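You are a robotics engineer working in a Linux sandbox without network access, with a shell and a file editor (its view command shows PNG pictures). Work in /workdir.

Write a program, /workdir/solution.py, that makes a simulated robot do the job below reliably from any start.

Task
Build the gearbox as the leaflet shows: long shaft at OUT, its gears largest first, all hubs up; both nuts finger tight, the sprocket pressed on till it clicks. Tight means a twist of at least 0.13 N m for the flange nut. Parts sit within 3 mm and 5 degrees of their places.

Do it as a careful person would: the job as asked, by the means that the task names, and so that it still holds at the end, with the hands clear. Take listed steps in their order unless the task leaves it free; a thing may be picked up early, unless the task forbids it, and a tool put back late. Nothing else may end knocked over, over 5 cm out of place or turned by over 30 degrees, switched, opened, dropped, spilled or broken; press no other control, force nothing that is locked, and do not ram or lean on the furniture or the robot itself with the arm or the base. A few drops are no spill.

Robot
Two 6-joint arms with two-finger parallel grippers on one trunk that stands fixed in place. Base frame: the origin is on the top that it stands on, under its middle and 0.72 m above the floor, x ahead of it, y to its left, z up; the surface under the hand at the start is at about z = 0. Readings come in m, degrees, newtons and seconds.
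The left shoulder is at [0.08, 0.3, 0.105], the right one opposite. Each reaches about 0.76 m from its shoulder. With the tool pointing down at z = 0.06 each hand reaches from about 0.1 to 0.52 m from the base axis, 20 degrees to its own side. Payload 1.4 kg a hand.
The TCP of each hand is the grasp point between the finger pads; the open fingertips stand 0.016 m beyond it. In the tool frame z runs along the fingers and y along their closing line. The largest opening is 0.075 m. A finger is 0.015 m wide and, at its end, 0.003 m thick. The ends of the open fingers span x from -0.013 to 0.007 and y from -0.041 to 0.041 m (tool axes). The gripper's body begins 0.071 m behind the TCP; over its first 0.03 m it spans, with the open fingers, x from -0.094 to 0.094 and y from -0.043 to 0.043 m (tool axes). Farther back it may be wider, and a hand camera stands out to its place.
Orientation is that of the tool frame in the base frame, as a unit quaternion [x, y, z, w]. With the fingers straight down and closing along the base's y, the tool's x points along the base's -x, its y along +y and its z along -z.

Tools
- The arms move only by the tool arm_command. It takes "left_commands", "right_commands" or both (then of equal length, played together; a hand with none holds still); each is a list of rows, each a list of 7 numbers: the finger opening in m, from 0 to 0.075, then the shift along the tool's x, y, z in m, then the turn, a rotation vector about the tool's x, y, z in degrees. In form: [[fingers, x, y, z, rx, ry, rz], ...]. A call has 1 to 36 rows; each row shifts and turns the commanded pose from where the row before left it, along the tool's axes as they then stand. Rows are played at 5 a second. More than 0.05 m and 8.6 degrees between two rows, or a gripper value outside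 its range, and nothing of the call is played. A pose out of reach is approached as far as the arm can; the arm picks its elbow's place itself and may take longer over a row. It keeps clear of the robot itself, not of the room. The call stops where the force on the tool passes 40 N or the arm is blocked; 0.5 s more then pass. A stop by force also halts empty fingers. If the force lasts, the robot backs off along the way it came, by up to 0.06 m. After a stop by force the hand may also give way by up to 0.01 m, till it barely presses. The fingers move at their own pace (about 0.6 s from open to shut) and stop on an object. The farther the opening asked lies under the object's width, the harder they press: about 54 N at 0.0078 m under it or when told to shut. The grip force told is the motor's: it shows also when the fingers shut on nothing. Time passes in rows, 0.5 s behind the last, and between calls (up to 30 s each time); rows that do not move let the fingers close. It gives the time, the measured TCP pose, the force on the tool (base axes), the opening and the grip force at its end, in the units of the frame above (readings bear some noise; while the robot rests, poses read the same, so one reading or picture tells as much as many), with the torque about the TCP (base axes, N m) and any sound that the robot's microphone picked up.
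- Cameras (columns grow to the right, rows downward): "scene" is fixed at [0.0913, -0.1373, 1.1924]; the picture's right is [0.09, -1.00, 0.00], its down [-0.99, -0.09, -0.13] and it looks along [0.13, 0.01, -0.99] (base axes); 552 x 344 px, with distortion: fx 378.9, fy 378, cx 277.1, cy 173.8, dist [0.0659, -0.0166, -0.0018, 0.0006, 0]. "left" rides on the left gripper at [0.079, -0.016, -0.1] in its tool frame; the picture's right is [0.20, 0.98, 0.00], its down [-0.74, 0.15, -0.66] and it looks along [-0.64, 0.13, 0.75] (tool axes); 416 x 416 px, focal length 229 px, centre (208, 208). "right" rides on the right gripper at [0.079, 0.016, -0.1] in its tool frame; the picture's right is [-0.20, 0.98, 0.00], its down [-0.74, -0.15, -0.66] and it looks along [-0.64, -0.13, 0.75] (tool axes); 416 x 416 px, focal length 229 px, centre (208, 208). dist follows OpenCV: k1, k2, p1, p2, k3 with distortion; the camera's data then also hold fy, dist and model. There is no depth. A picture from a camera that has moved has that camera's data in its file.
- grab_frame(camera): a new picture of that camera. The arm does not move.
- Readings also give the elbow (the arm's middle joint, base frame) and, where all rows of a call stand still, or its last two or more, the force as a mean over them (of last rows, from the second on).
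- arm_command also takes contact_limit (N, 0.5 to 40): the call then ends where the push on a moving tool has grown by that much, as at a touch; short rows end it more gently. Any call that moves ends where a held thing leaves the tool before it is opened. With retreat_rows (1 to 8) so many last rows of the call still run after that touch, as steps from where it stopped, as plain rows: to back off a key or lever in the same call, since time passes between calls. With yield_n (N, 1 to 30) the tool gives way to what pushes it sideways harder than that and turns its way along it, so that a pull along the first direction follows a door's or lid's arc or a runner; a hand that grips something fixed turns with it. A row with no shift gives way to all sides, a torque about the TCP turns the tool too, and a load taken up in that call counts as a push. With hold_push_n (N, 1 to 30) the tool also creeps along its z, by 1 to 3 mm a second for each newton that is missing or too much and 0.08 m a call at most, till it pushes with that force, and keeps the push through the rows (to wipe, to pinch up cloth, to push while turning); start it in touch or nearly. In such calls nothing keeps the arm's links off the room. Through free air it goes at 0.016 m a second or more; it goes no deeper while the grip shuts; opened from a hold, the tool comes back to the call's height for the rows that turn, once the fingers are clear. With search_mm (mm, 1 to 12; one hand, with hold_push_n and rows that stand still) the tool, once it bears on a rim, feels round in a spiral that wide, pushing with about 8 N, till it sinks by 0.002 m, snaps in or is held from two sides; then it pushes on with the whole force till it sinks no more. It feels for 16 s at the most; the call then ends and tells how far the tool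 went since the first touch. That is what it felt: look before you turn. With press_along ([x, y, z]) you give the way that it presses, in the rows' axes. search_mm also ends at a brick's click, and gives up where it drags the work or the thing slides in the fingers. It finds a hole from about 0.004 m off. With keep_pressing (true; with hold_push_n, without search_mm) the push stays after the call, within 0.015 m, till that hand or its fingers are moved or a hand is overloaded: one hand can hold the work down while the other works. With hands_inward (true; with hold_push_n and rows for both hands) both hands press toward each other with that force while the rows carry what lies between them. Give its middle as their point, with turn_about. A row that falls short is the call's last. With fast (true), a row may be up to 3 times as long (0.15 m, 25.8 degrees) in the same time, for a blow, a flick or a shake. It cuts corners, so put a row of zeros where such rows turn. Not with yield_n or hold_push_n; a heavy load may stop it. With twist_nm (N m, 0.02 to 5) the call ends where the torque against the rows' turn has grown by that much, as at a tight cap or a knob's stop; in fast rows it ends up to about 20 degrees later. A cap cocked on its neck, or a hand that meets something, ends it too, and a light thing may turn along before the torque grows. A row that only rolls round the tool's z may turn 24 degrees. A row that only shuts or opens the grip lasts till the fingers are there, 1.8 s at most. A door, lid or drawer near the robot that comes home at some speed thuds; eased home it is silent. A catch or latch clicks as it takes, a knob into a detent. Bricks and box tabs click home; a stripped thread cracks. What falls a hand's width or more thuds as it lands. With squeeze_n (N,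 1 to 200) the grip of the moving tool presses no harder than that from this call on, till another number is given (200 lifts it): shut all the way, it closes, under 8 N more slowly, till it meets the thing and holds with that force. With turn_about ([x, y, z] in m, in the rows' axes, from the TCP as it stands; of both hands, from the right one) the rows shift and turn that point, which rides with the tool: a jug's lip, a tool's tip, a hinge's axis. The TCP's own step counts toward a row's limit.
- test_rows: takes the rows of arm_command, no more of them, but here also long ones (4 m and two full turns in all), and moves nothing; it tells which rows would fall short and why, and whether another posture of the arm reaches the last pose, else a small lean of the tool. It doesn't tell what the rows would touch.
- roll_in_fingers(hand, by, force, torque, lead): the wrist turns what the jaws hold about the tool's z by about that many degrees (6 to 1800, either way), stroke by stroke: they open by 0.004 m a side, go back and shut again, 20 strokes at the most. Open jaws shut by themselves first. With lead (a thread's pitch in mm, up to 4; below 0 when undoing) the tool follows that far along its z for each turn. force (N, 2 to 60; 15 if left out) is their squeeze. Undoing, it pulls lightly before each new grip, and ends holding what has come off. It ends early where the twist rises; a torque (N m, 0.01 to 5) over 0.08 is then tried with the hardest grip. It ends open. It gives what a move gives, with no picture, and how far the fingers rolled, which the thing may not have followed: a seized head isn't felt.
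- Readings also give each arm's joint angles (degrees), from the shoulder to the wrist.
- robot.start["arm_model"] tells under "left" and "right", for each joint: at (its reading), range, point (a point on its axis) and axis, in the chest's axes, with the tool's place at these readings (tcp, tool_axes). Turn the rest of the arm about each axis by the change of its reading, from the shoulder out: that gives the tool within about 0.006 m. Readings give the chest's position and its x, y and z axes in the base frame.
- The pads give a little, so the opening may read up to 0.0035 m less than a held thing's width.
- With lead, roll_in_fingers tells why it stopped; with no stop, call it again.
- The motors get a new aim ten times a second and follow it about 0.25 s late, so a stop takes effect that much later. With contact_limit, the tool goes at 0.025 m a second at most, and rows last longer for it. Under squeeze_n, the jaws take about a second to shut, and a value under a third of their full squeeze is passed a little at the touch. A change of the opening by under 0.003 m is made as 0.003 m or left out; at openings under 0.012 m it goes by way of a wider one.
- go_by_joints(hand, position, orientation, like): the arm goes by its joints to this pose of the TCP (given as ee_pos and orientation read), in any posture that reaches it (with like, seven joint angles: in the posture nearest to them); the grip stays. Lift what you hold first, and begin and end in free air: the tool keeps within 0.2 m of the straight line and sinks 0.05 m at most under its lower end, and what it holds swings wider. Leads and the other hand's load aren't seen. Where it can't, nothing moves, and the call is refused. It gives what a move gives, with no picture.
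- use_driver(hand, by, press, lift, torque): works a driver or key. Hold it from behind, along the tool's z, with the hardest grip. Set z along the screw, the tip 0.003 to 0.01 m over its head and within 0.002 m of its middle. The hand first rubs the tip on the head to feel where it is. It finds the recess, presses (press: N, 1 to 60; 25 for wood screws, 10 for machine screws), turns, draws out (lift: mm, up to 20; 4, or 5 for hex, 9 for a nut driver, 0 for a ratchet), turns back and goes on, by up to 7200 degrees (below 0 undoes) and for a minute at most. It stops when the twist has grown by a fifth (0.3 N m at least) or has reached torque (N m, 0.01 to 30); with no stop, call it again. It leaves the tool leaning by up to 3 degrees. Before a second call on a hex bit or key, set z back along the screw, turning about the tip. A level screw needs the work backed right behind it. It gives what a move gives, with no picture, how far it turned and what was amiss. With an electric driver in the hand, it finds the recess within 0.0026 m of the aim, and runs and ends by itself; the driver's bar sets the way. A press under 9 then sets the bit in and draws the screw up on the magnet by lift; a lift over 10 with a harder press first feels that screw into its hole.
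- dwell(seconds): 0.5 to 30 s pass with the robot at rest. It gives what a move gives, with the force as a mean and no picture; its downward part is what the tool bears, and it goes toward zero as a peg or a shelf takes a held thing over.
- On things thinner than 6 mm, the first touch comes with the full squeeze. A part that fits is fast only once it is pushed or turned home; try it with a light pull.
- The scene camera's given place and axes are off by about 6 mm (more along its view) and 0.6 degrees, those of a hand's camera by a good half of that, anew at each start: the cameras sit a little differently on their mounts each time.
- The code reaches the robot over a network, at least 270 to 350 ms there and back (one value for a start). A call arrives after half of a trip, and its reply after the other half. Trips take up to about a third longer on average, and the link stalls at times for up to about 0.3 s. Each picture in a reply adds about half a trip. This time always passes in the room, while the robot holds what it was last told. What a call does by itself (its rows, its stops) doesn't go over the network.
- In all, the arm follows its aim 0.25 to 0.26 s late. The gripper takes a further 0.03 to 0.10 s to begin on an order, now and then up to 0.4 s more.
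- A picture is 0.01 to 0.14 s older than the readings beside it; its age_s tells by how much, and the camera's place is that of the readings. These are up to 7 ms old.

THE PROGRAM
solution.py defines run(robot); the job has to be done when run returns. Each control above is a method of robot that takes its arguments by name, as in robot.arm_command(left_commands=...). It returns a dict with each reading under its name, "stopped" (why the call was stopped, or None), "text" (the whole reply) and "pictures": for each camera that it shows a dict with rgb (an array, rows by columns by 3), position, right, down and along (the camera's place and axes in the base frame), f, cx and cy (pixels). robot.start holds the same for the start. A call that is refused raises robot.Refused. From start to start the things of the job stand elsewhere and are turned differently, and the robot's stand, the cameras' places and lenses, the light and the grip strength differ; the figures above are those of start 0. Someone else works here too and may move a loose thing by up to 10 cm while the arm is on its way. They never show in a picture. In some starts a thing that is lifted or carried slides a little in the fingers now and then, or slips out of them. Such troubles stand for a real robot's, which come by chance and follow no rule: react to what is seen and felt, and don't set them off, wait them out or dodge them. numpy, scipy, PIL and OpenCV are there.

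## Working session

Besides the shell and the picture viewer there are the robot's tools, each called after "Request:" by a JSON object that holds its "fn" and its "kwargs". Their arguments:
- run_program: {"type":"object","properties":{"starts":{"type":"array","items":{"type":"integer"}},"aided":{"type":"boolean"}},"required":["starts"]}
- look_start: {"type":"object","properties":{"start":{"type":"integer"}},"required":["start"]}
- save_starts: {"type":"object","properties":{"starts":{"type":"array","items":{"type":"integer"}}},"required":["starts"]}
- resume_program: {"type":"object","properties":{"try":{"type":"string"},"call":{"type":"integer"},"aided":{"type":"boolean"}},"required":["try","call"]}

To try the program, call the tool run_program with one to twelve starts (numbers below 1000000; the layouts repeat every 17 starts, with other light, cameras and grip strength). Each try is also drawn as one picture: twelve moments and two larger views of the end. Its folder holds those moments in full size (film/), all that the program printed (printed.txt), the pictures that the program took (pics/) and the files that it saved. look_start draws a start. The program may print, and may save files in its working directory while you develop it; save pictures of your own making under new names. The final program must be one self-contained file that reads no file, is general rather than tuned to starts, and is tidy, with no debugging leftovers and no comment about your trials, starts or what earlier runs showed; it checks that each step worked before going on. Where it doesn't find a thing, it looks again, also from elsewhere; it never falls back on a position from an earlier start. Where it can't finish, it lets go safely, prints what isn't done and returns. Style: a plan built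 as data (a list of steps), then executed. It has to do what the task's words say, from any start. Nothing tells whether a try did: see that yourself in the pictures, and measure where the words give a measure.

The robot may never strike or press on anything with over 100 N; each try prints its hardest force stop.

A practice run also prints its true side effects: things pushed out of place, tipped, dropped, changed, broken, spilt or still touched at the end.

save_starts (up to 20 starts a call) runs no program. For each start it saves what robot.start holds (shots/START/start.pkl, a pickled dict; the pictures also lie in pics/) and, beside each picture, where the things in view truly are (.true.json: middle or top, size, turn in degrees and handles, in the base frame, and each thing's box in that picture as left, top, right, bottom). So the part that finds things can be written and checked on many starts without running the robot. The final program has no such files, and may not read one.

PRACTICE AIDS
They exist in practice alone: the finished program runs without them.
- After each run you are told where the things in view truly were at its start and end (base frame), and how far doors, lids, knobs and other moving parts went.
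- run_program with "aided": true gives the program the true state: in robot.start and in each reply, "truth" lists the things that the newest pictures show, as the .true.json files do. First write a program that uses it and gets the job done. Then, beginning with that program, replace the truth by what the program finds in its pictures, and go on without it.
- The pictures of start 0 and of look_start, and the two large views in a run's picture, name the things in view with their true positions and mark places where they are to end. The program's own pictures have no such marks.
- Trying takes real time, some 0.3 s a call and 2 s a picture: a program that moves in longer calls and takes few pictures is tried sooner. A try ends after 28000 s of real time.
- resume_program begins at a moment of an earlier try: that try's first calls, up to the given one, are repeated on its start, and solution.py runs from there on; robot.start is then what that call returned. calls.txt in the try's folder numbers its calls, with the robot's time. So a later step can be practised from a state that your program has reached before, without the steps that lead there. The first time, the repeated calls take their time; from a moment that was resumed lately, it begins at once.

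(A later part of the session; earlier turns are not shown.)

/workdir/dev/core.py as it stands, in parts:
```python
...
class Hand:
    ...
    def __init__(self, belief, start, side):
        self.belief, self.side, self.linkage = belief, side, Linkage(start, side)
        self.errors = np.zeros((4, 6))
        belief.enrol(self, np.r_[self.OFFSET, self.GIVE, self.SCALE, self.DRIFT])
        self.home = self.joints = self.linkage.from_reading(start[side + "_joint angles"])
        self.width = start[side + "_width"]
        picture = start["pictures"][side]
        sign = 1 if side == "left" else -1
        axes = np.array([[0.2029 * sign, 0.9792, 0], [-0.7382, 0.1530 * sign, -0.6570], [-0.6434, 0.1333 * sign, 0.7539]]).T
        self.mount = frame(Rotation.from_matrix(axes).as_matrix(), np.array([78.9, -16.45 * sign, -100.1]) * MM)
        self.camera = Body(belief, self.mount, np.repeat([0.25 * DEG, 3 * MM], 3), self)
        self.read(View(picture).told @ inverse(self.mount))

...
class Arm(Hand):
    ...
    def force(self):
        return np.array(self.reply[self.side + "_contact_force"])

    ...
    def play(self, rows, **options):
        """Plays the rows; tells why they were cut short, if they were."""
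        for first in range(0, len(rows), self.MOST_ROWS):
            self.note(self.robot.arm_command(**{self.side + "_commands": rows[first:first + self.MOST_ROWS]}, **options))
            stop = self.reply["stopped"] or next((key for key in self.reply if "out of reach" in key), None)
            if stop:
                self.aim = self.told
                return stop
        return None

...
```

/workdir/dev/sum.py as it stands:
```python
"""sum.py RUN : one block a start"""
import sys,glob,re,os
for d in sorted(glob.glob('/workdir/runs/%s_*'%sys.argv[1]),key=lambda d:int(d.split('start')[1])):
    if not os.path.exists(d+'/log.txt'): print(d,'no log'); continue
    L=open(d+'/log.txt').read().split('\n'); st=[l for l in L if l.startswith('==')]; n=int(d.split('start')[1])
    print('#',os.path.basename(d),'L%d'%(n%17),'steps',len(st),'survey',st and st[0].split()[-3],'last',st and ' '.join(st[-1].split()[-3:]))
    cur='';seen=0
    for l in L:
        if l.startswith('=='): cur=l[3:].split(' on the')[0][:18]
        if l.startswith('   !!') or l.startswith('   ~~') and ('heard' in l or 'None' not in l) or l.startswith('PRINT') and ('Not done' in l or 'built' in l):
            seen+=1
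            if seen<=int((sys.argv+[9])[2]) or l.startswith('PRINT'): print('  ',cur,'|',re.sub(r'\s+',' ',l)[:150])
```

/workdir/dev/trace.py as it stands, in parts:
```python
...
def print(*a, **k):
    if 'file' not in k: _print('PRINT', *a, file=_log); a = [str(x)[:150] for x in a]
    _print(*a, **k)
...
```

Request:
{"fn": "run_program", "kwargs": {"starts": [36,40,43,41,44,46,49,50], "aided": true}}

```text
start 36: the program ran to its end; ended at 1602 s after 741 calls; force stops 1, the hardest at 40 N; side effects: none; picture: runs/025_start36/film.png
truly, at the start (base frame, m): ball bearing middle [0.653, 0.41, 0.006], turned 166.0 degrees; short input shaft middle [0.51, 0.388, 0.059], turned -90.0 degrees; ball bearing middle [0.393, 0.5, 0.006], turned -102.0 degrees; long output shaft middle [0.51, 0.332, 0.07], turned -90.0 degrees; small red-hubbed gear middle [0.302, 0.339, 0.01], turned 25.0 degrees; large red-hubbed gear middle [0.23, -0.228, 0.01], turned -56.0 degrees; small yellow-hubbed gear middle [0.295, 0.419, 0.01], turned -38.0 degrees; large yellow-hubbed gear middle [0.255, 0.039, 0.01], turned 88.0 degrees; large blue-hubbed gear middle [0.15, 0.364, 0.01], turned 85.0 degrees; small blue-hubbed gear middle [0.341, -0.287, 0.01], turned 119.0 degrees; large green-hubbed gear middle [0.401, 0.366, 0.01], turned 5.0 degrees; small green-hubbed gear middle [0.481, 0.002, 0.01], turned 148.0 degrees; bearing bridge middle [0.182, 0.148, 0.006], turned 164.0 degrees; flange nut middle [0.494, -0.127, 0.006], turned -40.0 degrees; flange nut middle [0.536, 0.272, 0.006], turned -172.0 degrees; drive sprocket middle [0.378, -0.154, 0.008], turned -127.0 degrees
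truly, at the end (base frame, m): ball bearing middle [0.395, 0.185, 0.022], turned 157.0 degrees; short input shaft middle [0.395, 0.186, 0.067], turned 126.0 degrees; long output shaft middle [0.395, 0.135, 0.078], turned -96.0 degrees; small red-hubbed gear middle [0.395, 0.186, 0.041], turned 47.0 degrees; large red-hubbed gear middle [0.395, 0.135, 0.041], turned 9.0 degrees; small yellow-hubbed gear middle [0.395, 0.186, 0.06], turned -32.0 degrees; large yellow-hubbed gear middle [0.395, 0.135, 0.06], turned 148.0 degrees; large blue-hubbed gear middle [0.395, 0.186, 0.079], turned 14.0 degrees; small blue-hubbed gear middle [0.395, 0.135, 0.079], turned -164.0 degrees; large green-hubbed gear middle [0.395, 0.186, 0.098], turned -34.0 degrees; small green-hubbed gear middle [0.395, 0.135, 0.098], turned 133.0 degrees; bearing bridge middle [0.395, 0.16, 0.115], turned 90.0 degrees; flange nut middle [0.395, 0.072, 0.127], turned -79.0 degrees; flange nut middle [0.395, 0.248, 0.127], turned -117.0 degrees; drive sprocket middle [0.395, 0.135, 0.131], turned -94.0 degrees; clogged filter element middle [0.365, -0.805, 0.038], turned -90.0 degrees
nut on the OUT side: the fingers did not close on the nut as they should
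The gearbox is built.

start 40: the program ran to its end; ended at 1634 s after 711 calls; force stops 0; side effects: none; picture: runs/025_start40/film.png
truly, at the start (base frame, m): ball bearing middle [0.676, 0.404, 0.006], turned 92.0 degrees; short input shaft middle [0.51, 0.388, 0.059], turned -90.0 degrees; ball bearing middle [0.599, 0.61, 0.006], turned 85.0 degrees; long output shaft middle [0.51, 0.332, 0.07], turned -90.0 degrees; small red-hubbed gear middle [0.145, 0.248, 0.01], turned 4.0 degrees; large red-hubbed gear middle [0.226, -0.164, 0.01], turned -102.0 degrees; small yellow-hubbed gear middle [0.457, 0.438, 0.01], turned -91.0 degrees; large yellow-hubbed gear middle [0.157, -0.032, 0.01], turned 171.0 degrees; large blue-hubbed gear middle [0.284, 0.479, 0.01], turned 68.0 degrees; small blue-hubbed gear middle [0.337, -0.249, 0.01], turned 58.0 degrees; large green-hubbed gear middle [0.386, 0.331, 0.01], turned 52.0 degrees; small green-hubbed gear middle [0.368, -0.045, 0.01], turned -6.0 degrees; bearing bridge middle [0.239, 0.115, 0.006], turned -39.0 degrees; flange nut middle [0.338, -0.116, 0.006], turned 119.0 degrees; drive sprocket middle [0.493, 0.065, 0.008], turned 176.0 degrees
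truly, at the end (base frame, m): long output shaft middle [0.395, 0.135, 0.078], turned -98.0 degrees; small red-hubbed gear middle [0.395, 0.185, 0.041], turned 86.0 degrees; large red-hubbed gear middle [0.395, 0.135, 0.041], turned -39.0 degrees; small yellow-hubbed gear middle [0.395, 0.185, 0.06], turned -112.0 degrees; large yellow-hubbed gear middle [0.395, 0.135, 0.06], turned -114.0 degrees; large blue-hubbed gear middle [0.395, 0.185, 0.079], turned 16.0 degrees; small blue-hubbed gear middle [0.395, 0.135, 0.079], turned 127.0 degrees; large green-hubbed gear middle [0.395, 0.185, 0.098], turned 29.0 degrees; small green-hubbed gear middle [0.395, 0.135, 0.098], turned 1.0 degrees; bearing bridge middle [0.395, 0.16, 0.115], turned -90.0 degrees; flange nut middle [0.395, 0.248, 0.127], turned 71.0 degrees; flange nut middle [0.142, -0.08, 0.006], turned -176.0 degrees; drive sprocket middle [0.493, 0.065, 0.008], turned 176.0 degrees; clogged filter element middle [0.365, -0.805, 0.038], turned -90.0 degrees; clean filter element middle [0.28, -0.905, 0.038], turned -90.0 degrees
nut on the OUT side: the fingers did not close on the nut as they should
nut on the OUT side: the fingers did not close on the nut as they should
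nut on the OUT side: the fingers did not close on the nut as they should
nut on the OUT side: the fingers did not close on the nut as they should
nut on the OUT side: the fingers did not close on the nut as they should
nut on the OUT side: the fingers did not close on the nut as they should
nut on the OUT side: the fingers did not close on the nut as they should
nut on the OUT side: the fingers did not close on the nut as they should
gave up on the nut on the OUT side
Not done: nut on the OUT side, sprocket on the OUT side

start 43: the program ran to its end; ended at 905 s after 256 calls; force stops 0; side effects: none; picture: runs/025_start43/film.png
truly, at the start (base frame, m): ball bearing middle [0.823, 0.235, 0.006], turned -177.0 degrees; short input shaft middle [0.635, 0.197, 0.059], turned -135.0 degrees; ball bearing middle [0.69, 0.345, 0.006], turned -44.0 degrees; long output shaft middle [0.595, 0.157, 0.07], turned -135.0 degrees; small red-hubbed gear middle [0.375, 0.416, 0.01], turned 178.0 degrees; large red-hubbed gear middle [0.105, 0.148, 0.01], turned 61.0 degrees; small yellow-hubbed gear middle [0.464, 0.335, 0.01], turned -87.0 degrees; large yellow-hubbed gear middle [0.211, 0.175, 0.01], turned -48.0 degrees; large blue-hubbed gear middle [0.467, 0.485, 0.01], turned 86.0 degrees; small blue-hubbed gear middle [0.265, -0.14, 0.01], turned 86.0 degrees; large green-hubbed gear middle [0.517, 0.248, 0.01], turned 164.0 degrees; bearing bridge middle [0.278, 0.296, 0.006], turned -82.0 degrees; drive sprocket middle [0.194, -0.229, 0.008], turned 167.0 degrees; leaflet middle [0.503, -0.148, 0.133], turned -132.0 degrees
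truly, at the end (base frame, m): ball bearing middle [0.82, 0.237, 0.006], turned -178.0 degrees; short input shaft middle [0.635, 0.197, 0.059], turned -135.0 degrees; ball bearing middle [0.375, 0.099, 0.022], turned -49.0 degrees; long output shaft middle [0.595, 0.157, 0.07], turned -135.0 degrees; small red-hubbed gear middle [0.375, 0.416, 0.01], turned 178.0 degrees; large red-hubbed gear middle [0.105, 0.148, 0.01], turned 61.0 degrees; small yellow-hubbed gear middle [0.464, 0.335, 0.01], turned -87.0 degrees; large yellow-hubbed gear middle [0.211, 0.175, 0.01], turned -48.0 degrees; large blue-hubbed gear middle [0.467, 0.485, 0.01], turned 86.0 degrees; small blue-hubbed gear middle [0.265, -0.14, 0.01], turned 86.0 degrees; large green-hubbed gear middle [0.517, 0.248, 0.01], turned 164.0 degrees; small green-hubbed gear middle [0.317, -0.049, 0.01], turned 35.0 degrees; bearing bridge middle [0.278, 0.296, 0.006], turned -82.0 degrees; drive sprocket middle [0.194, -0.229, 0.008], turned 167.0 degrees; leaflet middle [0.503, -0.148, 0.133], turned -132.0 degrees
bearing on the IN side: the bearing is not where it was
bearing on the IN side: the bearing is not where it was
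bearing on the IN side: the bearing is not where it was
bearing on the IN side: the bearing is not where it was
bearing on the IN side: the bearing is not where it was
bearing on the IN side: the bearing is not where it was
bearing on the IN side: found no way to take the fallen bearing
bearing on the IN side: found no way to take the fallen bearing
gave up on the bearing on the IN side
Not done: bearing on the IN side, short shaft on the IN side, long shaft on the OUT side, small red gear on the IN side, large red gear on the OUT sid

start 41: the program ran to its end; ended at 1627 s after 677 calls; force stops 0; side effects: none; picture: runs/025_start41/film.png
truly, at the start (base frame, m): ball bearing middle [0.484, 0.18, 0.006], turned -108.0 degrees; short input shaft middle [0.51, -0.012, 0.059], turned -90.0 degrees; ball bearing middle [0.545, 0.081, 0.006], turned -72.0 degrees; long output shaft middle [0.51, -0.068, 0.07], turned -90.0 degrees; small red-hubbed gear middle [0.308, -0.086, 0.01], turned -6.0 degrees; large red-hubbed gear middle [0.144, -0.56, 0.01], turned -20.0 degrees; small yellow-hubbed gear middle [0.374, 0.067, 0.01], turned 153.0 degrees; large blue-hubbed gear middle [0.148, -0.031, 0.01], turned -141.0 degrees; small blue-hubbed gear middle [0.34, -0.618, 0.01], turned -149.0 degrees; large green-hubbed gear middle [0.417, -0.066, 0.01], turned 162.0 degrees; small green-hubbed gear middle [0.496, -0.323, 0.01], turned -171.0 degrees; bearing bridge middle [0.165, -0.172, 0.006], turned -19.0 degrees; flange nut middle [0.156, -0.28, 0.006], turned -95.0 degrees; flange nut middle [0.289, -0.27, 0.006], turned 119.0 degrees; drive sprocket middle [0.498, -0.565, 0.008], turned 135.0 degrees; leaflet middle [0.657, -0.27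, 0.133], turned -95.0 degrees
truly, at the end (base frame, m): ball bearing middle [0.395, -0.215, 0.022], turned 111.0 degrees; short input shaft middle [0.395, -0.215, 0.067], turned -73.0 degrees; long output shaft middle [0.395, -0.265, 0.078], turned -96.0 degrees; small red-hubbed gear middle [0.395, -0.215, 0.041], turned -2.0 degrees; large red-hubbed gear middle [0.396, -0.265, 0.041], turned 64.0 degrees; small yellow-hubbed gear middle [0.395, -0.215, 0.06], turned 111.0 degrees; large yellow-hubbed gear middle [0.396, -0.265, 0.06], turned 39.0 degrees; large blue-hubbed gear middle [0.395, -0.215, 0.079], turned -176.0 degrees; small blue-hubbed gear middle [0.396, -0.265, 0.079], turned -59.0 degrees; large green-hubbed gear middle [0.395, -0.215, 0.098], turned 149.0 degrees; bearing bridge middle [0.395, -0.24, 0.115], turned -90.0 degrees; flange nut middle [0.395, -0.152, 0.127], turned -78.0 degrees; flange nut middle [0.395, -0.328, 0.127], turned 70.0 degrees; drive sprocket middle [0.395, -0.265, 0.131], turned 172.0 degrees
bearing on the OUT side: the fingers did not close on the bearing as they should
bearing on the OUT side: the fingers did not close on the bearing as they should
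The gearbox is built.

start 44: the program ran to its end; ended at 1576 s after 711 calls; force stops 0; side effects: none; picture: runs/025_start44/film.png
truly, at the start (base frame, m): ball bearing middle [0.477, 0.512, 0.006], turned 39.0 degrees; short input shaft middle [0.51, 0.388, 0.059], turned -90.0 degrees; ball bearing middle [0.61, 0.55, 0.006], turned 48.0 degrees; long output shaft middle [0.51, 0.332, 0.07], turned -90.0 degrees; small red-hubbed gear middle [0.28, 0.323, 0.01], turned 163.0 degrees; large red-hubbed gear middle [0.208, -0.198, 0.01], turned 122.0 degrees; small yellow-hubbed gear middle [0.404, 0.483, 0.01], turned -40.0 degrees; large yellow-hubbed gear middle [0.286, 0.018, 0.01], turned -90.0 degrees; large blue-hubbed gear middle [0.245, 0.47, 0.01], turned -34.0 degrees; small blue-hubbed gear middle [0.485, -0.17, 0.01], turned 5.0 degrees; large green-hubbed gear middle [0.356, 0.32, 0.01], turned -4.0 degrees; small green-hubbed gear middle [0.444, -0.082, 0.01], turned 63.0 degrees; bearing bridge middle [0.198, 0.175, 0.006], turned 19.0 degrees; flange nut middle [0.539, 0.008, 0.006], turned -67.0 degrees; flange nut middle [0.217, 0.022, 0.006], turned -118.0 degrees; drive sprocket middle [0.483, -0.279, 0.008], turned -52.0 degrees
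truly, at the end (base frame, m): short input shaft middle [0.395, 0.185, 0.067], turned -38.0 degrees; ball bearing middle [0.395, 0.185, 0.022], turned -13.0 degrees; long output shaft middle [0.395, 0.135, 0.078], turned -96.0 degrees; small red-hubbed gear middle [0.395, 0.185, 0.041], turned 155.0 degrees; large red-hubbed gear middle [0.396, 0.135, 0.041], turned -173.0 degrees; large yellow-hubbed gear middle [0.395, 0.135, 0.06], turned -45.0 degrees; large blue-hubbed gear middle [0.395, 0.185, 0.079], turned -86.0 degrees; small blue-hubbed gear middle [0.396, 0.135, 0.079], turned 76.0 degrees; large green-hubbed gear middle [0.395, 0.185, 0.098], turned -34.0 degrees; small green-hubbed gear middle [0.395, 0.135, 0.098], turned 84.0 degrees; bearing bridge middle [0.395, 0.161, 0.115], turned -90.0 degrees; flange nut middle [0.395, 0.072, 0.127], turned 58.0 degrees; flange nut middle [0.395, 0.248, 0.127], turned -108.0 degrees; drive sprocket middle [0.395, 0.135, 0.131], turned 43.0 degrees; clogged filter element middle [0.365, -0.805, 0.038], turned -90.0 degrees; clean filter element middle [0.28, -0.905, 0.038], turned -90.0 degrees
small green gear on the OUT side: the small green gear does not go in
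The gearbox is built.

start 46: the program ran to its end; ended at 584 s after 185 calls; force stops 0; side effects: none; picture: runs/025_start46/film.png
truly, at the start (base frame, m): ball bearing middle [0.455, 0.189, 0.006], turned -96.0 degrees; short input shaft middle [0.46, 0.338, 0.059], turned -90.0 degrees; ball bearing middle [0.372, 0.433, 0.006], turned 46.0 degrees; long output shaft middle [0.46, 0.282, 0.07], turned -90.0 degrees; small red-hubbed gear middle [0.192, 0.33, 0.01], turned 171.0 degrees; large red-hubbed gear middle [0.184, -0.213, 0.01], turned 51.0 degrees; small yellow-hubbed gear middle [0.281, 0.465, 0.01], turned 163.0 degrees; large yellow-hubbed gear middle [0.099, 0.042, 0.01], turned 78.0 degrees; large blue-hubbed gear middle [0.193, 0.427, 0.01], turned -172.0 degrees; small blue-hubbed gear middle [0.329, -0.213, 0.01], turned -20.0 degrees; large green-hubbed gear middle [0.344, 0.333, 0.01], turned 100.0 degrees; small green-hubbed gear middle [0.395, -0.108, 0.01], turned -66.0 degrees; bearing bridge middle [0.116, 0.15, 0.006], turned 14.0 degrees; flange nut middle [0.252, 0.159, 0.006], turned -13.0 degrees; flange nut middle [0.247, 0.001, 0.006], turned -20.0 degrees; drive sprocket middle [0.461, -0.224, 0.008], turned -90.0 degrees
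truly, at the end (base frame, m): ball bearing middle [0.345, 0.135, 0.022], turned -148.0 degrees; short input shaft middle [0.345, 0.135, 0.067], turned -165.0 degrees; ball bearing middle [0.345, 0.085, 0.022], turned 53.0 degrees; long output shaft middle [0.345, 0.085, 0.078], turned -120.0 degrees; small red-hubbed gear middle [0.133, 0.26, 0.01], turned 180.0 degrees; large red-hubbed gear middle [0.184, -0.213, 0.01], turned 51.0 degrees; small yellow-hubbed gear middle [0.281, 0.465, 0.01], turned 163.0 degrees; large yellow-hubbed gear middle [0.099, 0.042, 0.01], turned 78.0 degrees; large blue-hubbed gear middle [0.193, 0.427, 0.01], turned -172.0 degrees; small blue-hubbed gear middle [0.329, -0.213, 0.01], turned -20.0 degrees; large green-hubbed gear middle [0.344, 0.333, 0.01], turned 100.0 degrees; small green-hubbed gear middle [0.395, -0.108, 0.01], turned -66.0 degrees; bearing bridge middle [0.116, 0.15, 0.006], turned 14.0 degrees; flange nut middle [0.252, 0.159, 0.006], turned -13.0 degrees; flange nut middle [0.247, 0.001, 0.006], turned -20.0 degrees; drive sprocket middle [0.461, -0.224, 0.008], turned -90.0 degrees
small red gear on the IN side: the small red gear is not where it was
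small red gear on the IN side: found no way to take the small red gear
small red gear on the IN side: found no way to take the small red gear
small red gear on the IN side: found no way to take the small red gear
small red gear on the IN side: found no way to take the small red gear
small red gear on the IN side: found no way to take the small red gear
small red gear on the IN side: found no way to take the small red gear
small red gear on the IN side: found no way to take the small red gear
gave up on the small red gear on the IN side
Not done: small red gear on the IN side, large red gear on the OUT side, small yellow gear on the IN side, large yellow gear on the OUT side, large bl

start 49: the program ran to its end; ended at 1387 s after 641 calls; force stops 1, the hardest at 40 N; side effects: none; picture: runs/025_start49/film.png
truly, at the start (base frame, m): ball bearing middle [0.488, 0.204, 0.006], turned -127.0 degrees; short input shaft middle [0.46, 0.338, 0.059], turned -90.0 degrees; ball bearing middle [0.344, 0.561, 0.006], turned 28.0 degrees; long output shaft middle [0.46, 0.282, 0.07], turned -90.0 degrees; small red-hubbed gear middle [0.269, 0.253, 0.01], turned -87.0 degrees; large red-hubbed gear middle [0.157, -0.23, 0.01], turned 169.0 degrees; small yellow-hubbed gear middle [0.452, 0.482, 0.01], turned 114.0 degrees; large yellow-hubbed gear middle [0.186, -0.096, 0.01], turned 122.0 degrees; large blue-hubbed gear middle [0.198, 0.452, 0.01], turned 113.0 degrees; small blue-hubbed gear middle [0.311, -0.053, 0.01], turned 136.0 degrees; large green-hubbed gear middle [0.351, 0.35, 0.01], turned -123.0 degrees; small green-hubbed gear middle [0.492, -0.001, 0.01], turned 51.0 degrees; bearing bridge middle [0.156, 0.115, 0.006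], turned 50.0 degrees; flange nut middle [0.415, -0.233, 0.006], turned 79.0 degrees; flange nut middle [0.46, 0.084, 0.006], turned 66.0 degrees; drive sprocket middle [0.392, -0.304, 0.008], turned -14.0 degrees
truly, at the end (base frame, m): short input shaft middle [0.345, 0.135, 0.067], turned -166.0 degrees; long output shaft middle [0.345, 0.085, 0.078], turned -119.0 degrees; large red-hubbed gear middle [0.345, 0.085, 0.041], turned -47.0 degrees; large yellow-hubbed gear middle [0.345, 0.085, 0.06], turned -163.0 degrees; large blue-hubbed gear middle [0.345, 0.135, 0.079], turned 100.0 degrees; small blue-hubbed gear middle [0.344, 0.085, 0.079], turned 157.0 degrees; large green-hubbed gear middle [0.345, 0.135, 0.098], turned -169.0 degrees; small green-hubbed gear middle [0.345, 0.085, 0.098], turned 67.0 degrees; bearing bridge middle [0.345, 0.11, 0.115], turned 90.0 degrees; flange nut middle [0.196, -0.018, 0.006], turned -143.0 degrees; flange nut middle [0.345, 0.198, 0.127], turned 119.0 degrees; drive sprocket middle [0.392, -0.304, 0.008], turned -14.0 degrees; clogged filter element middle [0.315, -0.855, 0.038], turned -90.0 degrees; clean filter element middle [0.23, -0.955, 0.038], turned -90.0 degrees
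nut on the OUT side: the fingers did not close on the nut as they should
nut on the OUT side: the fingers did not close on the nut as they should
nut on the OUT side: the fingers did not close on the nut as they should
nut on the OUT side: the fingers did not close on the nut as they should
nut on the OUT side: the fingers did not close on the nut as they should
nut on the OUT side: the fingers did not close on the nut as they should
nut on the OUT side: the fingers did not close on the nut as they should
nut on the OUT side: the fingers did not close on the nut as they should
gave up on the nut on the OUT side
Not done: nut on the OUT side, sprocket on the OUT side

start 50: the program ran to its end; ended at 541 s after 147 calls; force stops 0; side effects: none; picture: runs/025_start50/film.png
truly, at the start (base frame, m): ball bearing middle [0.411, 0.228, 0.006], turned -13.0 degrees; short input shaft middle [0.51, -0.012, 0.059], turned -90.0 degrees; ball bearing middle [0.578, 0.009, 0.006], turned 139.0 degrees; long output shaft middle [0.51, -0.068, 0.07], turned -90.0 degrees; small red-hubbed gear middle [0.421, 0.033, 0.01], turned -73.0 degrees; large red-hubbed gear middle [0.235, -0.623, 0.01], turned 137.0 degrees; small yellow-hubbed gear middle [0.341, 0.09, 0.01], turned -66.0 degrees; large yellow-hubbed gear middle [0.253, -0.421, 0.01], turned -121.0 degrees; large blue-hubbed gear middle [0.227, 0.034, 0.01], turned -59.0 degrees; small blue-hubbed gear middle [0.472, -0.602, 0.01], turned 58.0 degrees; large green-hubbed gear middle [0.425, -0.054, 0.01], turned 32.0 degrees; small green-hubbed gear middle [0.352, -0.429, 0.01], turned -15.0 degrees; bearing bridge middle [0.19, -0.162, 0.006], turned 165.0 degrees; flange nut middle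 [0.45, -0.402, 0.006], turned 35.0 degrees; flange nut middle [0.301, -0.506, 0.006], turned -103.0 degrees; drive sprocket middle [0.527, -0.247, 0.008], turned 63.0 degrees
truly, at the end (base frame, m): ball bearing middle [0.411, 0.228, 0.006], turned -13.0 degrees; short input shaft middle [0.51, -0.012, 0.059], turned -90.0 degrees; ball bearing middle [0.372, -0.304, 0.017], turned 24.0 degrees; long output shaft middle [0.51, -0.068, 0.07], turned -90.0 degrees; small red-hubbed gear middle [0.421, 0.033, 0.01], turned -73.0 degrees; large red-hubbed gear middle [0.235, -0.623, 0.01], turned 137.0 degrees; small yellow-hubbed gear middle [0.341, 0.09, 0.01], turned -66.0 degrees; large yellow-hubbed gear middle [0.253, -0.421, 0.01], turned -121.0 degrees; large blue-hubbed gear middle [0.227, 0.034, 0.01], turned -59.0 degrees; small blue-hubbed gear middle [0.472, -0.602, 0.01], turned 58.0 degrees; large green-hubbed gear middle [0.425, -0.054, 0.01], turned 32.0 degrees; small green-hubbed gear middle [0.352, -0.429, 0.01], turned -15.0 degrees; bearing bridge middle [0.19, -0.162, 0.006], turned 165.0 degrees; flange nut middle [0.45, -0.402, 0.006], turned 35.0 degrees; flange nut middle [0.301, -0.506, 0.006], turned -103.0 degrees; drive sprocket middle [0.527, -0.247, 0.008], turned 63.0 degrees
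bearing on the OUT side: the right arm was stopped: stopped in row 22 (right hand): the held thing left the tool; the commanded pose is now the measur
bearing on the OUT side: the bearing is not at its place
bearing on the OUT side: found no way to take the fallen bearing
bearing on the OUT side: found no way to take the fallen bearing
bearing on the OUT side: found no way to take the fallen bearing
bearing on the OUT side: found no way to take the fallen bearing
bearing on the OUT side: found no way to take the fallen bearing
bearing on the OUT side: found no way to take the fallen bearing
gave up on the bearing on the OUT side
Not done: bearing on the OUT side, bearing on the IN side, short shaft on the IN side, long shaft on the OUT side, small red gear on the IN side, larg
```

```bash
cd /workdir; python dev/sum.py 025 4; for s in 40 49; do echo "--- $s"; awk '/== nut on the OUT/{f=1} f' runs/025_start$s/log.txt | head -24 | cut -c1-220; done
```

```text
# 025_start36 L2 steps 16 survey 170.2 last 1531.7 call 707
   nut |  !! 609 close_on the fingers did not close on the nut as they should
   sprocket |  ~~ 731 {'heard': 'snap'} None [386.1 135.1 144.1] [-1.1 0.6 17.5] [-0.3 0.3]
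   sprocket | PRINT The gearbox is built.
# 025_start40 L6 steps 15 survey 214.2 last 1358.8 call 581
   nut |  !! 589 close_on the fingers did not close on the nut as they should
   nut |  !! 601 close_on the fingers did not close on the nut as they should
   nut |  !! 627 close_on the fingers did not close on the nut as they should
   nut |  !! 638 close_on the fingers did not close on the nut as they should
   nut | PRINT Not done: nut on the OUT side, sprocket on the OUT side
# 025_start41 L7 steps 16 survey 226.8 last 1567.8 call 646
   bearing |  !! 74 close_on the fingers did not close on the bearing as they should
   bearing |  !! 90 close_on the fingers did not close on the bearing as they should
   sprocket |  ~~ 666 {'heard': 'snap'} None [ 408.2 -255.1 145.8] [ 0.1 -0.6 20.1] [-0. 0.]
   sprocket | PRINT The gearbox is built.
# 025_start43 L9 steps 2 survey 201.5 last 280.0 call 97
   bearing |  !! 154 pick_fallen the bearing is not where it was
   bearing |  !! 167 pick_fallen the bearing is not where it was
   bearing |  !! 204 pick_fallen the bearing is not where it was
   bearing |  !! 221 pick_fallen the bearing is not where it was
   bearing | PRINT Not done: bearing on the IN side, short shaft on the IN side, long shaft on the OUT side, small red gear on the IN side, large red gear on the O
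# 025_start44 L10 steps 16 survey 182.2 last 1471.3 call 663
   sprocket |  ~~ 701 {'heard': 'snap'} None [402.2 136.2 139.9] [-0.2 -0.1 24.6] [0.8 0.3]
   sprocket | PRINT The gearbox is built.
# 025_start46 L12 steps 5 survey 93.8 last 279.4 call 142
   small red gear | PRINT Not done: small red gear on the IN side, large red gear on the OUT side, small yellow gear on the IN side, large yellow gear on the OUT side, la
# 025_start49 L15 steps 15 survey 224.1 last 1094.3 call 501
   nut |  !! 529 close_on the fingers did not close on the nut as they should
   nut |  !! 545 close_on the fingers did not close on the nut as they should
   nut |  !! 556 close_on the fingers did not close on the nut as they should
   nut |  !! 568 close_on the fingers did not close on the nut as they should
   nut | PRINT Not done: nut on the OUT side, sprocket on the OUT side
# 025_start50 L16 steps 1 survey 118.9 last 118.9 call 37
   bearing |  ~~ 66 {'stopped in row 22 (right hand)': 'the held thing left the tool; the commanded pose is now the measured one'} stopped in row 22 (right hand): 
   bearing |  !! 78 lies_home the bearing is not at its place
   bearing |  !! 89 pick_fallen found no way to take the fallen bearing
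   bearing |  !! 99 pick_fallen found no way to take the fallen bearing
   bearing | PRINT Not done: bearing on the OUT side, bearing on the IN side, short shaft on the IN side, long shaft on the OUT side, small red gear on the IN side
--- 40
== nut on the OUT side 1358.8 call 581
  583 look l140 [True] nut [   0.     0.2   -0.6  -56.5 -280.3    0.4] at [ 335.7 -125.5   -0.2] true [ 338. -116.] z[ 0. 12.] tilt 0 yaw 119.0
  586 look l141 [True] nut [  -0.     0.2   -0.7  -56.3 -280.6    0.4] at [ 335.9 -125.8   -0.2] true [ 338. -116.] z[ 0. 12.] tilt 0 yaw 119.0
   !! 589 close_on the fingers did not close on the nut as they should
PRINT nut on the OUT side: the fingers did not close on the nut as they should
  596 look l142 [True] nut [  -0.     0.2   -0.6  -54.3 -282.6    0.4] at [ 337.8 -127.8   -0.2] true [ 339. -116.] z[ 0. 12.] tilt 0 yaw 127.0
  598 look l143 [True] nut [  -0.     0.3   -0.6  -54.8 -283.1    0.4] at [ 337.3 -128.3   -0.2] true [ 339. -116.] z[ 0. 12.] tilt 0 yaw 127.0
   !! 601 close_on the fingers did not close on the nut as they should
PRINT nut on the OUT side: the fingers did not close on the nut as they should
  609 look r144 [True] nut [   0.     0.3   -0.9  -56.6 -275.8    0.4] at [ 335.5 -121.    -0.2] true [ 339. -114.] z[ 0. 12.] tilt 0 yaw 115.0
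  611 look r145 [True] nut [   0.     0.3   -1.2  -56.6 -275.8    0.3] at [ 335.5 -121.1   -0.2] true [ 339. -114.] z[ 0. 12.] tilt 0 yaw 115.0
  613 close_on right nut w 14.3 tilt 0 yaw 28 at [ 335.4 -120.8   -0.2]
  615 look r146 [True] nut [  -0.5    0.9   58.9 -254.7 -199.6   17.7] at [138.  -42.9  17.1] true [141. -40.] z[16. 28.] tilt 0 yaw 178.0
  618 put_down [140. -40.   0.] yaw 89 pitch 0 tilt 0
  622 look l147 [True] nut [  -0.     0.    58.4 -252.3 -204.5    0.5] at [140.4 -47.8  -0. ] true [143. -39.] z[ 0. 12.] tilt 0 yaw 179.0
  625 look l148 [True] nut [  -0.1    0.    58.2 -253.6 -205.     0.6] at [139.1 -48.3  -0. ] true [143. -39.] z[ 0. 12.] tilt 0 yaw 179.0
   !! 627 close_on the fingers did not close on the nut as they should
PRINT nut on the OUT side: the fingers did not close on the nut as they should
  634 look l149 [True] nut [  -0.     0.1   58.1 -254.  -203.8    0.6] at [138.8 -47.1  -0. ] true [142. -40.] z[ 0. 12.] tilt 0 yaw 179.0
  636 look l150 [True] nut [   0.     0.2   58.2 -254.8 -204.     0.6] at [137.9 -47.3  -0. ] true [142. -40.] z[ 0. 12.] tilt 0 yaw 179.0
   !! 638 close_on the fingers did not close on the nut as they should
PRINT nut on the OUT side: the fingers did not close on the nut as they should
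  645 look l151 [True] nut [  -0.     0.1   58.6 -251.3 -200.8    0.5] at [141.4 -44.2  -0.1] true [141. -41.] z[ 0. 12.] tilt 0 yaw -175.0
  648 look l152 [True] nut [  -0.     0.1   58.8 -251.2 -200.3    0.6] at [141.5 -43.7  -0. ] true [141. -41.] z[ 0. 12.] tilt 0 yaw -175.0
--- 49
== nut on the OUT side 1094.3 call 501
  505 look r127 [True] nut [   0.1   -0.   -39.9   69.7 -344.6    0. ] at [ 405.3 -238.1   -0.1] true [ 415. -233.] z[ 0. 12.] tilt 0 yaw 79.0
  508 look r128 [True] nut [   0.1    0.   -40.    69.6 -344.4   -0.1] at [ 405.3 -237.9   -0.2] true [ 415. -233.] z[ 0. 12.] tilt 0 yaw 79.0
  514 close_on right nut w 14.1 tilt 0 yaw -10 at [ 405.2 -238.2   -0.2]
  516 look r129 [True] nut [  -1.2    1.2   80.1 -114.1 -136.7   18.6] at [220.4 -30.9  18.4] true [232. -27.] z[19. 30.] tilt 1 yaw -160.0
  520 put_down [220. -20.   0.] yaw 111 pitch 0 tilt 0
  525 look l130 [True] nut [   0.    -0.    80.9 -113.6 -127.8    0.1] at [220.9 -21.9  -0.1] true [232. -17.] z[ 0. 12.] tilt 0 yaw -159.0
  527 look l131 [True] nut [   0.     0.    80.5 -113.8 -127.9    0.1] at [220.7 -22.   -0.1] true [232. -17.] z[ 0. 12.] tilt 0 yaw -159.0
   ~~ 529 {'stopped in row 1 (left hand)': 'the force on the tool passed its limit at 40 N (the readings are from after the stop); the'} stopped in row 1 (left hand): the force on the tool passed its limit a [219.6 -21.5
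   !! 529 close_on the fingers did not close on the nut as they should
PRINT nut on the OUT side: the fingers did not close on the nut as they should
  536 look l132 [True] nut [   0.    -0.    80.3 -112.1 -126.7    0.1] at [222.4 -20.8  -0.1] true [233. -16.] z[ 0. 12.] tilt 0 yaw -159.0
  539 look l133 [True] nut [   0.     0.    80.3 -112.  -126.7    0. ] at [222.5 -20.8  -0.2] true [233. -16.] z[ 0. 12.] tilt 0 yaw -159.0
   !! 545 close_on the fingers did not close on the nut as they should
PRINT nut on the OUT side: the fingers did not close on the nut as they should
  552 look l134 [True] nut [   0.1    0.    80.  -114.2 -124.2   -0.1] at [220.3 -18.4  -0.2] true [231. -15.] z[ 0. 12.] tilt 0 yaw -167.0
  554 look l135 [True] nut [   0.1    0.    79.8 -114.3 -124.2   -0.1] at [220.1 -18.5  -0.3] true [231. -15.] z[ 0. 12.] tilt 0 yaw -167.0
   !! 556 close_on the fingers did not close on the nut as they should
PRINT nut on the OUT side: the fingers did not close on the nut as they should
  563 look l136 [True] nut [   0.1    0.1   80.2 -115.7 -131.1   -0.2] at [218.8 -25.3  -0.3] true [229. -18.] z[ 0. 12.] tilt 0 yaw -155.0
  565 look l137 [True] nut [   0.1    0.1   80.5 -117.8 -132.3   -0.2] at [216.7 -26.5  -0.4] true [229. -18.] z[ 0. 12.] tilt 0 yaw -155.0
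   !! 568 close_on the fingers did not close on the nut as they should
PRINT nut on the OUT side: the fingers did not close on the nut as they should
  577 look r138 [True] nut [   0.1    0.    80.7 -115.8 -128.8   -0.2] at [218.5 -23.1  -0.4] true [230. -18.] z[ 0. 12.] tilt 0 yaw -153.0
```

```bash
cd /workdir; cat > dev/rp.py <<'E'
"""rp.py RUN a b : short replies"""
import sys,re,ast
for l in open(f'/workdir/runs/{sys.argv[1]}/replies.txt'):
    n=int(l.split()[0])
    if int(sys.argv[2])<=n<=int(sys.argv[3]):
        k=l.split()[1]; i=l.index('} {'); o=l[l.index('{'):i+1]; d=eval(l[i+2:].replace('array','list'))
        out=[f"{x.replace('left_','l').replace('right_','r')}={y}" for x,y in d.items() if any(w in x for w in ('ee_pos','contact_force','width','grasp_force','angles')) or x=='stopped' and y]
        print(n,k[:4],o.replace('_commands',''),' '.join(out).replace('contact_force','F').replace('grasp_force','g').replace('joint angles','q').replace(', ',' ')[:190])
E
python dev/rp.py 025_start40 583 590; python dev/rp.py 025_start40 598 601;  python dev/rp.py 025_start49 525 530; python dev/rp.py 025_start49 539 545; python dev/rp.py 025_start36 604 609; python dev/rp.py 025_start41 70 74
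```

```text
583 grab {'camera': 'left'} 
584 arm_ {'left': 5} lee_pos=[0.3406 -0.1188 0.0399] lF=[-1.4 2.3 -0.8] lwidth=0.0311 lg=0.1 lq=[56.5 54.5 0.0 43.5 68.3 97.1 23.3]
585 arm_ {'left': 2} lee_pos=[0.3404 -0.119 0.0369] lF=[-0.5 2.6 0.0] lwidth=0.0311 lg=0.1 lq=[56.6 54.8 0.0 43.6 68.1 97.1 23.4]
586 grab {'camera': 'left'} 
587 arm_ {'left': 3} lee_pos=[0.3404 -0.1195 0.0222] lF=[0.2 0.5 0.9] lwidth=0.0311 lg=0.1 lq=[56.7 54.8 0.0 46.8 65.0 97.3 23.3]
588 arm_ {'left': 2} lee_pos=[0.3403 -0.1194 0.0222] lF=[0.5 -0.5 0.9] lwidth=0.0311 lg=0.1 lq=[56.7 54.8 0.0 46.8 65.0 97.3 23.3]
589 arm_ {'left': 3} lee_pos=[0.34 -0.1191 0.0218] lF=[-1.0 2.7 0.2] lwidth=0.0182 lg=50.0 lq=[56.6 54.9 0.0 46.8 65.1 97.2 23.3]
590 arm_ {'left': 2} lee_pos=[0.34 -0.1191 0.0218] lF=[-0.8 2.3 1.1] lwidth=0.0182 lg=49.6 lq=[56.6 54.9 0.0 46.7 65.1 97.2 23.3]
598 grab {'camera': 'left'} 
599 arm_ {'left': 3} lee_pos=[0.3418 -0.1218 0.0215] lF=[1.9 -2.2 2.7] lwidth=0.0311 lg=0.1 lq=[56.6 56.8 0.0 43.2 68.1 82.2 -35.6]
600 arm_ {'left': 2} lee_pos=[0.342 -0.1217 0.0213] lF=[1.2 -1.1 2.7] lwidth=0.0311 lg=0.0 lq=[56.5 56.4 0.0 44.1 67.4 82.2 -35.4]
601 arm_ {'left': 3} lee_pos=[0.3421 -0.1216 0.0213] lF=[1.8 -1.2 2.6] lwidth=0.0182 lg=50.2 lq=[56.5 56.4 0.0 44.1 67.4 82.3 -35.2]
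525 grab {'camera': 'left'} 
526 arm_ {'left': 6} lee_pos=[0.2304 -0.0329 0.0406] lF=[-0.6 -0.4 0.1] lwidth=0.0312 lg=0.1 lq=[63.4 17.5 0.0 103.4 41.0 88.6 -9.2]
527 grab {'camera': 'left'} 
528 arm_ {'left': 3} lee_pos=[0.2305 -0.033 0.0256] lF=[0.4 0.7 0.3] lwidth=0.0312 lg=0.0 lq=[63.4 18.3 0.0 105.9 37.4 88.6 -9.7]
529 arm_ {'left': 3} stopped=stopped in row 1 (left hand): the force on the tool passed its limit at 40 N (the readings are from after the stop); the commanded pose is now the measured one lee_pos=[0.2298 -0.033
530 arm_ {'left': 2} lee_pos=[0.2297 -0.0332 0.0264] lF=[-0.3 1.2 1.4] lwidth=0.0141 lg=54.6 lq=[63.6 18.3 0.0 105.8 37.6 88.6 -9.9]
539 grab {'camera': 'left'} 
540 arm_ {'left': 3} lee_pos=[0.2279 -0.0311 0.026] lF=[-0.8 -0.5 1.5] lwidth=0.0308 lg=0.1 lq=[63.5 20.1 0.0 102.8 45.1 102.1 48.9]
541 arm_ {'left': 2} lee_pos=[0.2285 -0.0301 0.0234] lF=[-0.9 0.0 0.5] lwidth=0.0308 lg=0.1 lq=[63.3 20.1 0.0 103.4 44.5 102.1 48.8]
542 arm_ {'left': 2} lee_pos=[0.2287 -0.0299 0.0235] lF=[0.4 0.0 -0.4] lwidth=0.0308 lg=0.0 lq=[63.3 20.1 0.0 103.4 44.5 102.1 48.8]
543 arm_ {'left': 2} lee_pos=[0.2287 -0.0296 0.0236] lF=[-1.4 0.2 -0.5] lwidth=0.0308 lg=0.1 lq=[63.3 20.1 0.0 103.4 44.6 102.1 48.7]
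544 arm_ {'left': 2} lee_pos=[0.2287 -0.0296 0.0236] lF=[-0.6 0.5 0.3] lwidth=0.0308 lg=0.2 lq=[63.3 20.1 0.0 103.4 44.6 102.1 48.7]
545 arm_ {'left': 3} lee_pos=[0.2289 -0.0301 0.0244] lF=[0.3 -0.2 -0.3] lwidth=0.0179 lg=54.7 lq=[63.3 20.1 0.0 103.2 44.7 102.1 48.8]
604 arm_ {'left': 6} lee_pos=[0.2233 -0.0227 0.0349] lF=[-0.1 1.4 0.4] lwidth=0.0311 lg=0.0 lq=[63.2 17.5 0.0 104.5 42.5 87.7 -9.0]
605 arm_ {'left': 2} lee_pos=[0.2232 -0.0231 0.0332] lF=[-0.4 1.3 -0.3] lwidth=0.0311 lg=0.0 lq=[63.2 18.0 0.0 104.2 42.7 87.6 -9.3]
606 grab {'camera': 'left'} 
607 arm_ {'left': 3} lee_pos=[0.2242 -0.0271 0.0232] lF=[0.6 -1.4 1.1] lwidth=0.0311 lg=0.0 lq=[63.2 19.1 0.0 105.1 40.1 87.3 -9.2]
608 arm_ {'left': 2} lee_pos=[0.2232 -0.0255 0.0214] lF=[0.4 -1.0 1.0] lwidth=0.0311 lg=0.0 lq=[63.3 19.1 0.0 105.5 40.0 87.3 -9.2]
609 arm_ {'left': 3} lee_pos=[0.223 -0.0256 0.0215] lF=[0.1 0.0 -0.6] lwidth=0.0182 lg=59.4 lq=[63.3 19.1 0.0 105.5 40.0 87.4 -9.2]
70 arm_ {'left': 5} lee_pos=[0.5428 0.0775 0.0375] lF=[1.4 -0.2 0.2] lwidth=0.0512 lg=0.1 lq=[25.0 48.1 0.0 57.5 49.3 88.0 -10.3]
71 arm_ {'left': 2} lee_pos=[0.5427 0.0777 0.0414] lF=[2.2 -0.8 1.0] lwidth=0.0512 lg=0.0 lq=[25.0 47.2 0.0 58.3 48.7 88.1 -10.5]
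72 grab {'camera': 'left'} 
73 arm_ {'left': 3} lee_pos=[0.5411 0.0774 0.0298] lF=[2.5 -2.0 0.6] lwidth=0.0512 lg=0.0 lq=[25.1 47.0 0.0 61.2 45.9 88.1 -10.5]
74 arm_ {'left': 3} lee_pos=[0.5427 0.077 0.0334] lF=[1.2 0.0 -0.3] lwidth=0.0 lg=35.5 lq=[25.1 47.0 0.0 60.5 46.4 88.0 -10.8]
```

```bash
cd /workdir; cat dev/off.py | head -40; cat dev/sh.py
```

```text
import sys,os;sys.path.insert(0,'/workdir/dev')
import numpy as np
def env(*tails):
    import glob
    src=''.join(open(f).read() for f in sorted(glob.glob('/workdir/src/*.py')))
    src+=''.join('\n\n'+open('/workdir/dev/'+t).read() for t in tails)
    import types
    m=types.ModuleType('sol'); sys.modules['sol']=m
    open('/tmp/sol_env.py','w').write(src)
    exec(compile(src,'/tmp/sol_env.py','exec'),m.__dict__); return m
class Null:
    start={}; Refused=Exception
"""sh.py run:idx[:thing] ... -> mosaic of hand pictures with overlays"""
from off import *
import u,pickle,glob,cv2
os.chdir('/tmp'); globals().update({k:v for k,v in vars(env()).items() if not k.startswith('__')})
_c={}
def shots(run):
    if run not in _c:
        d='/workdir/runs/'+run
        S=pickle.load(open(d+'/shots.pkl','rb'))
        fs=sorted([f for f in glob.glob(d+'/pics/*.png') if 'scene' not in f and '/000_' not in f],key=lambda f:int(os.path.basename(f).split('_')[0]))
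        assert len(fs)==len(S),(len(fs),len(S))
        for s,f in zip(S,fs): s['file']=f
        _c[run]=S
    return _c[run]
def viewof(s):
    p=u.loadpic(s['file']); v=View(p); v.pose=s['cam']; v.hide_gripper(s['tool'],s['width']); v.rgb=p['rgb']; return v
def solids_of(s,*but):
    out=[]
    for k,p in enumerate(s['poses']):
        if p is None or k in but: continue
        t=Thing(Belief(),KINDS[k]); t.local=p; out.append(t.solids())
    return np.vstack(out)
def draw(s,ks,half=60,scale=4,poses=None,lines=True):
    v=viewof(s); poses=poses or s['poses']
    c=np.int32(v.project(carry(poses[ks[0]],[0,0,SHAPES[KINDS[ks[0]]].tall/2 if SHAPES[KINDS[ks[0]]].solids else 0]))) if half<208 else np.array([208,208])
    c=np.clip(c,half,416-half); o=c-half
    im=cv2.resize(v.rgb[o[1]:o[1]+2*half,o[0]:o[0]+2*half],None,fx=scale,fy=scale,interpolation=cv2.INTER_CUBIC)
    im=np.uint8(255*(im/255.)**.8)
    if lines:
      for k in ks:
        px=Outline(v,SHAPES[KINDS[k]].lying if lean_of(poses[k])>.35 else SHAPES[KINDS[k]],poses[k],solids_of(s,k)).lay(np.zeros(6))[0]
        for p in px: cv2.circle(im,tuple(np.int32((p-o)*scale)),1,(0,255,255) if k else (255,0,255),-1)
    return im
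if __name__=='__main__':
    n,half,scale=int(sys.argv[1]),int(sys.argv[2]),float(sys.argv[3]); ims=[]
    for a in sys.argv[4:]:
        run,i,*k=a.split(':'); s=shots(run)[int(i)-1]
        ks=[int(x) for x in k if x!='n'] or [x for x,_ in s['seen'][1:2]]+[0]
        ims.append(draw(s,ks,half,scale,lines='n' not in k))
    u.mosaic(ims,n)
```

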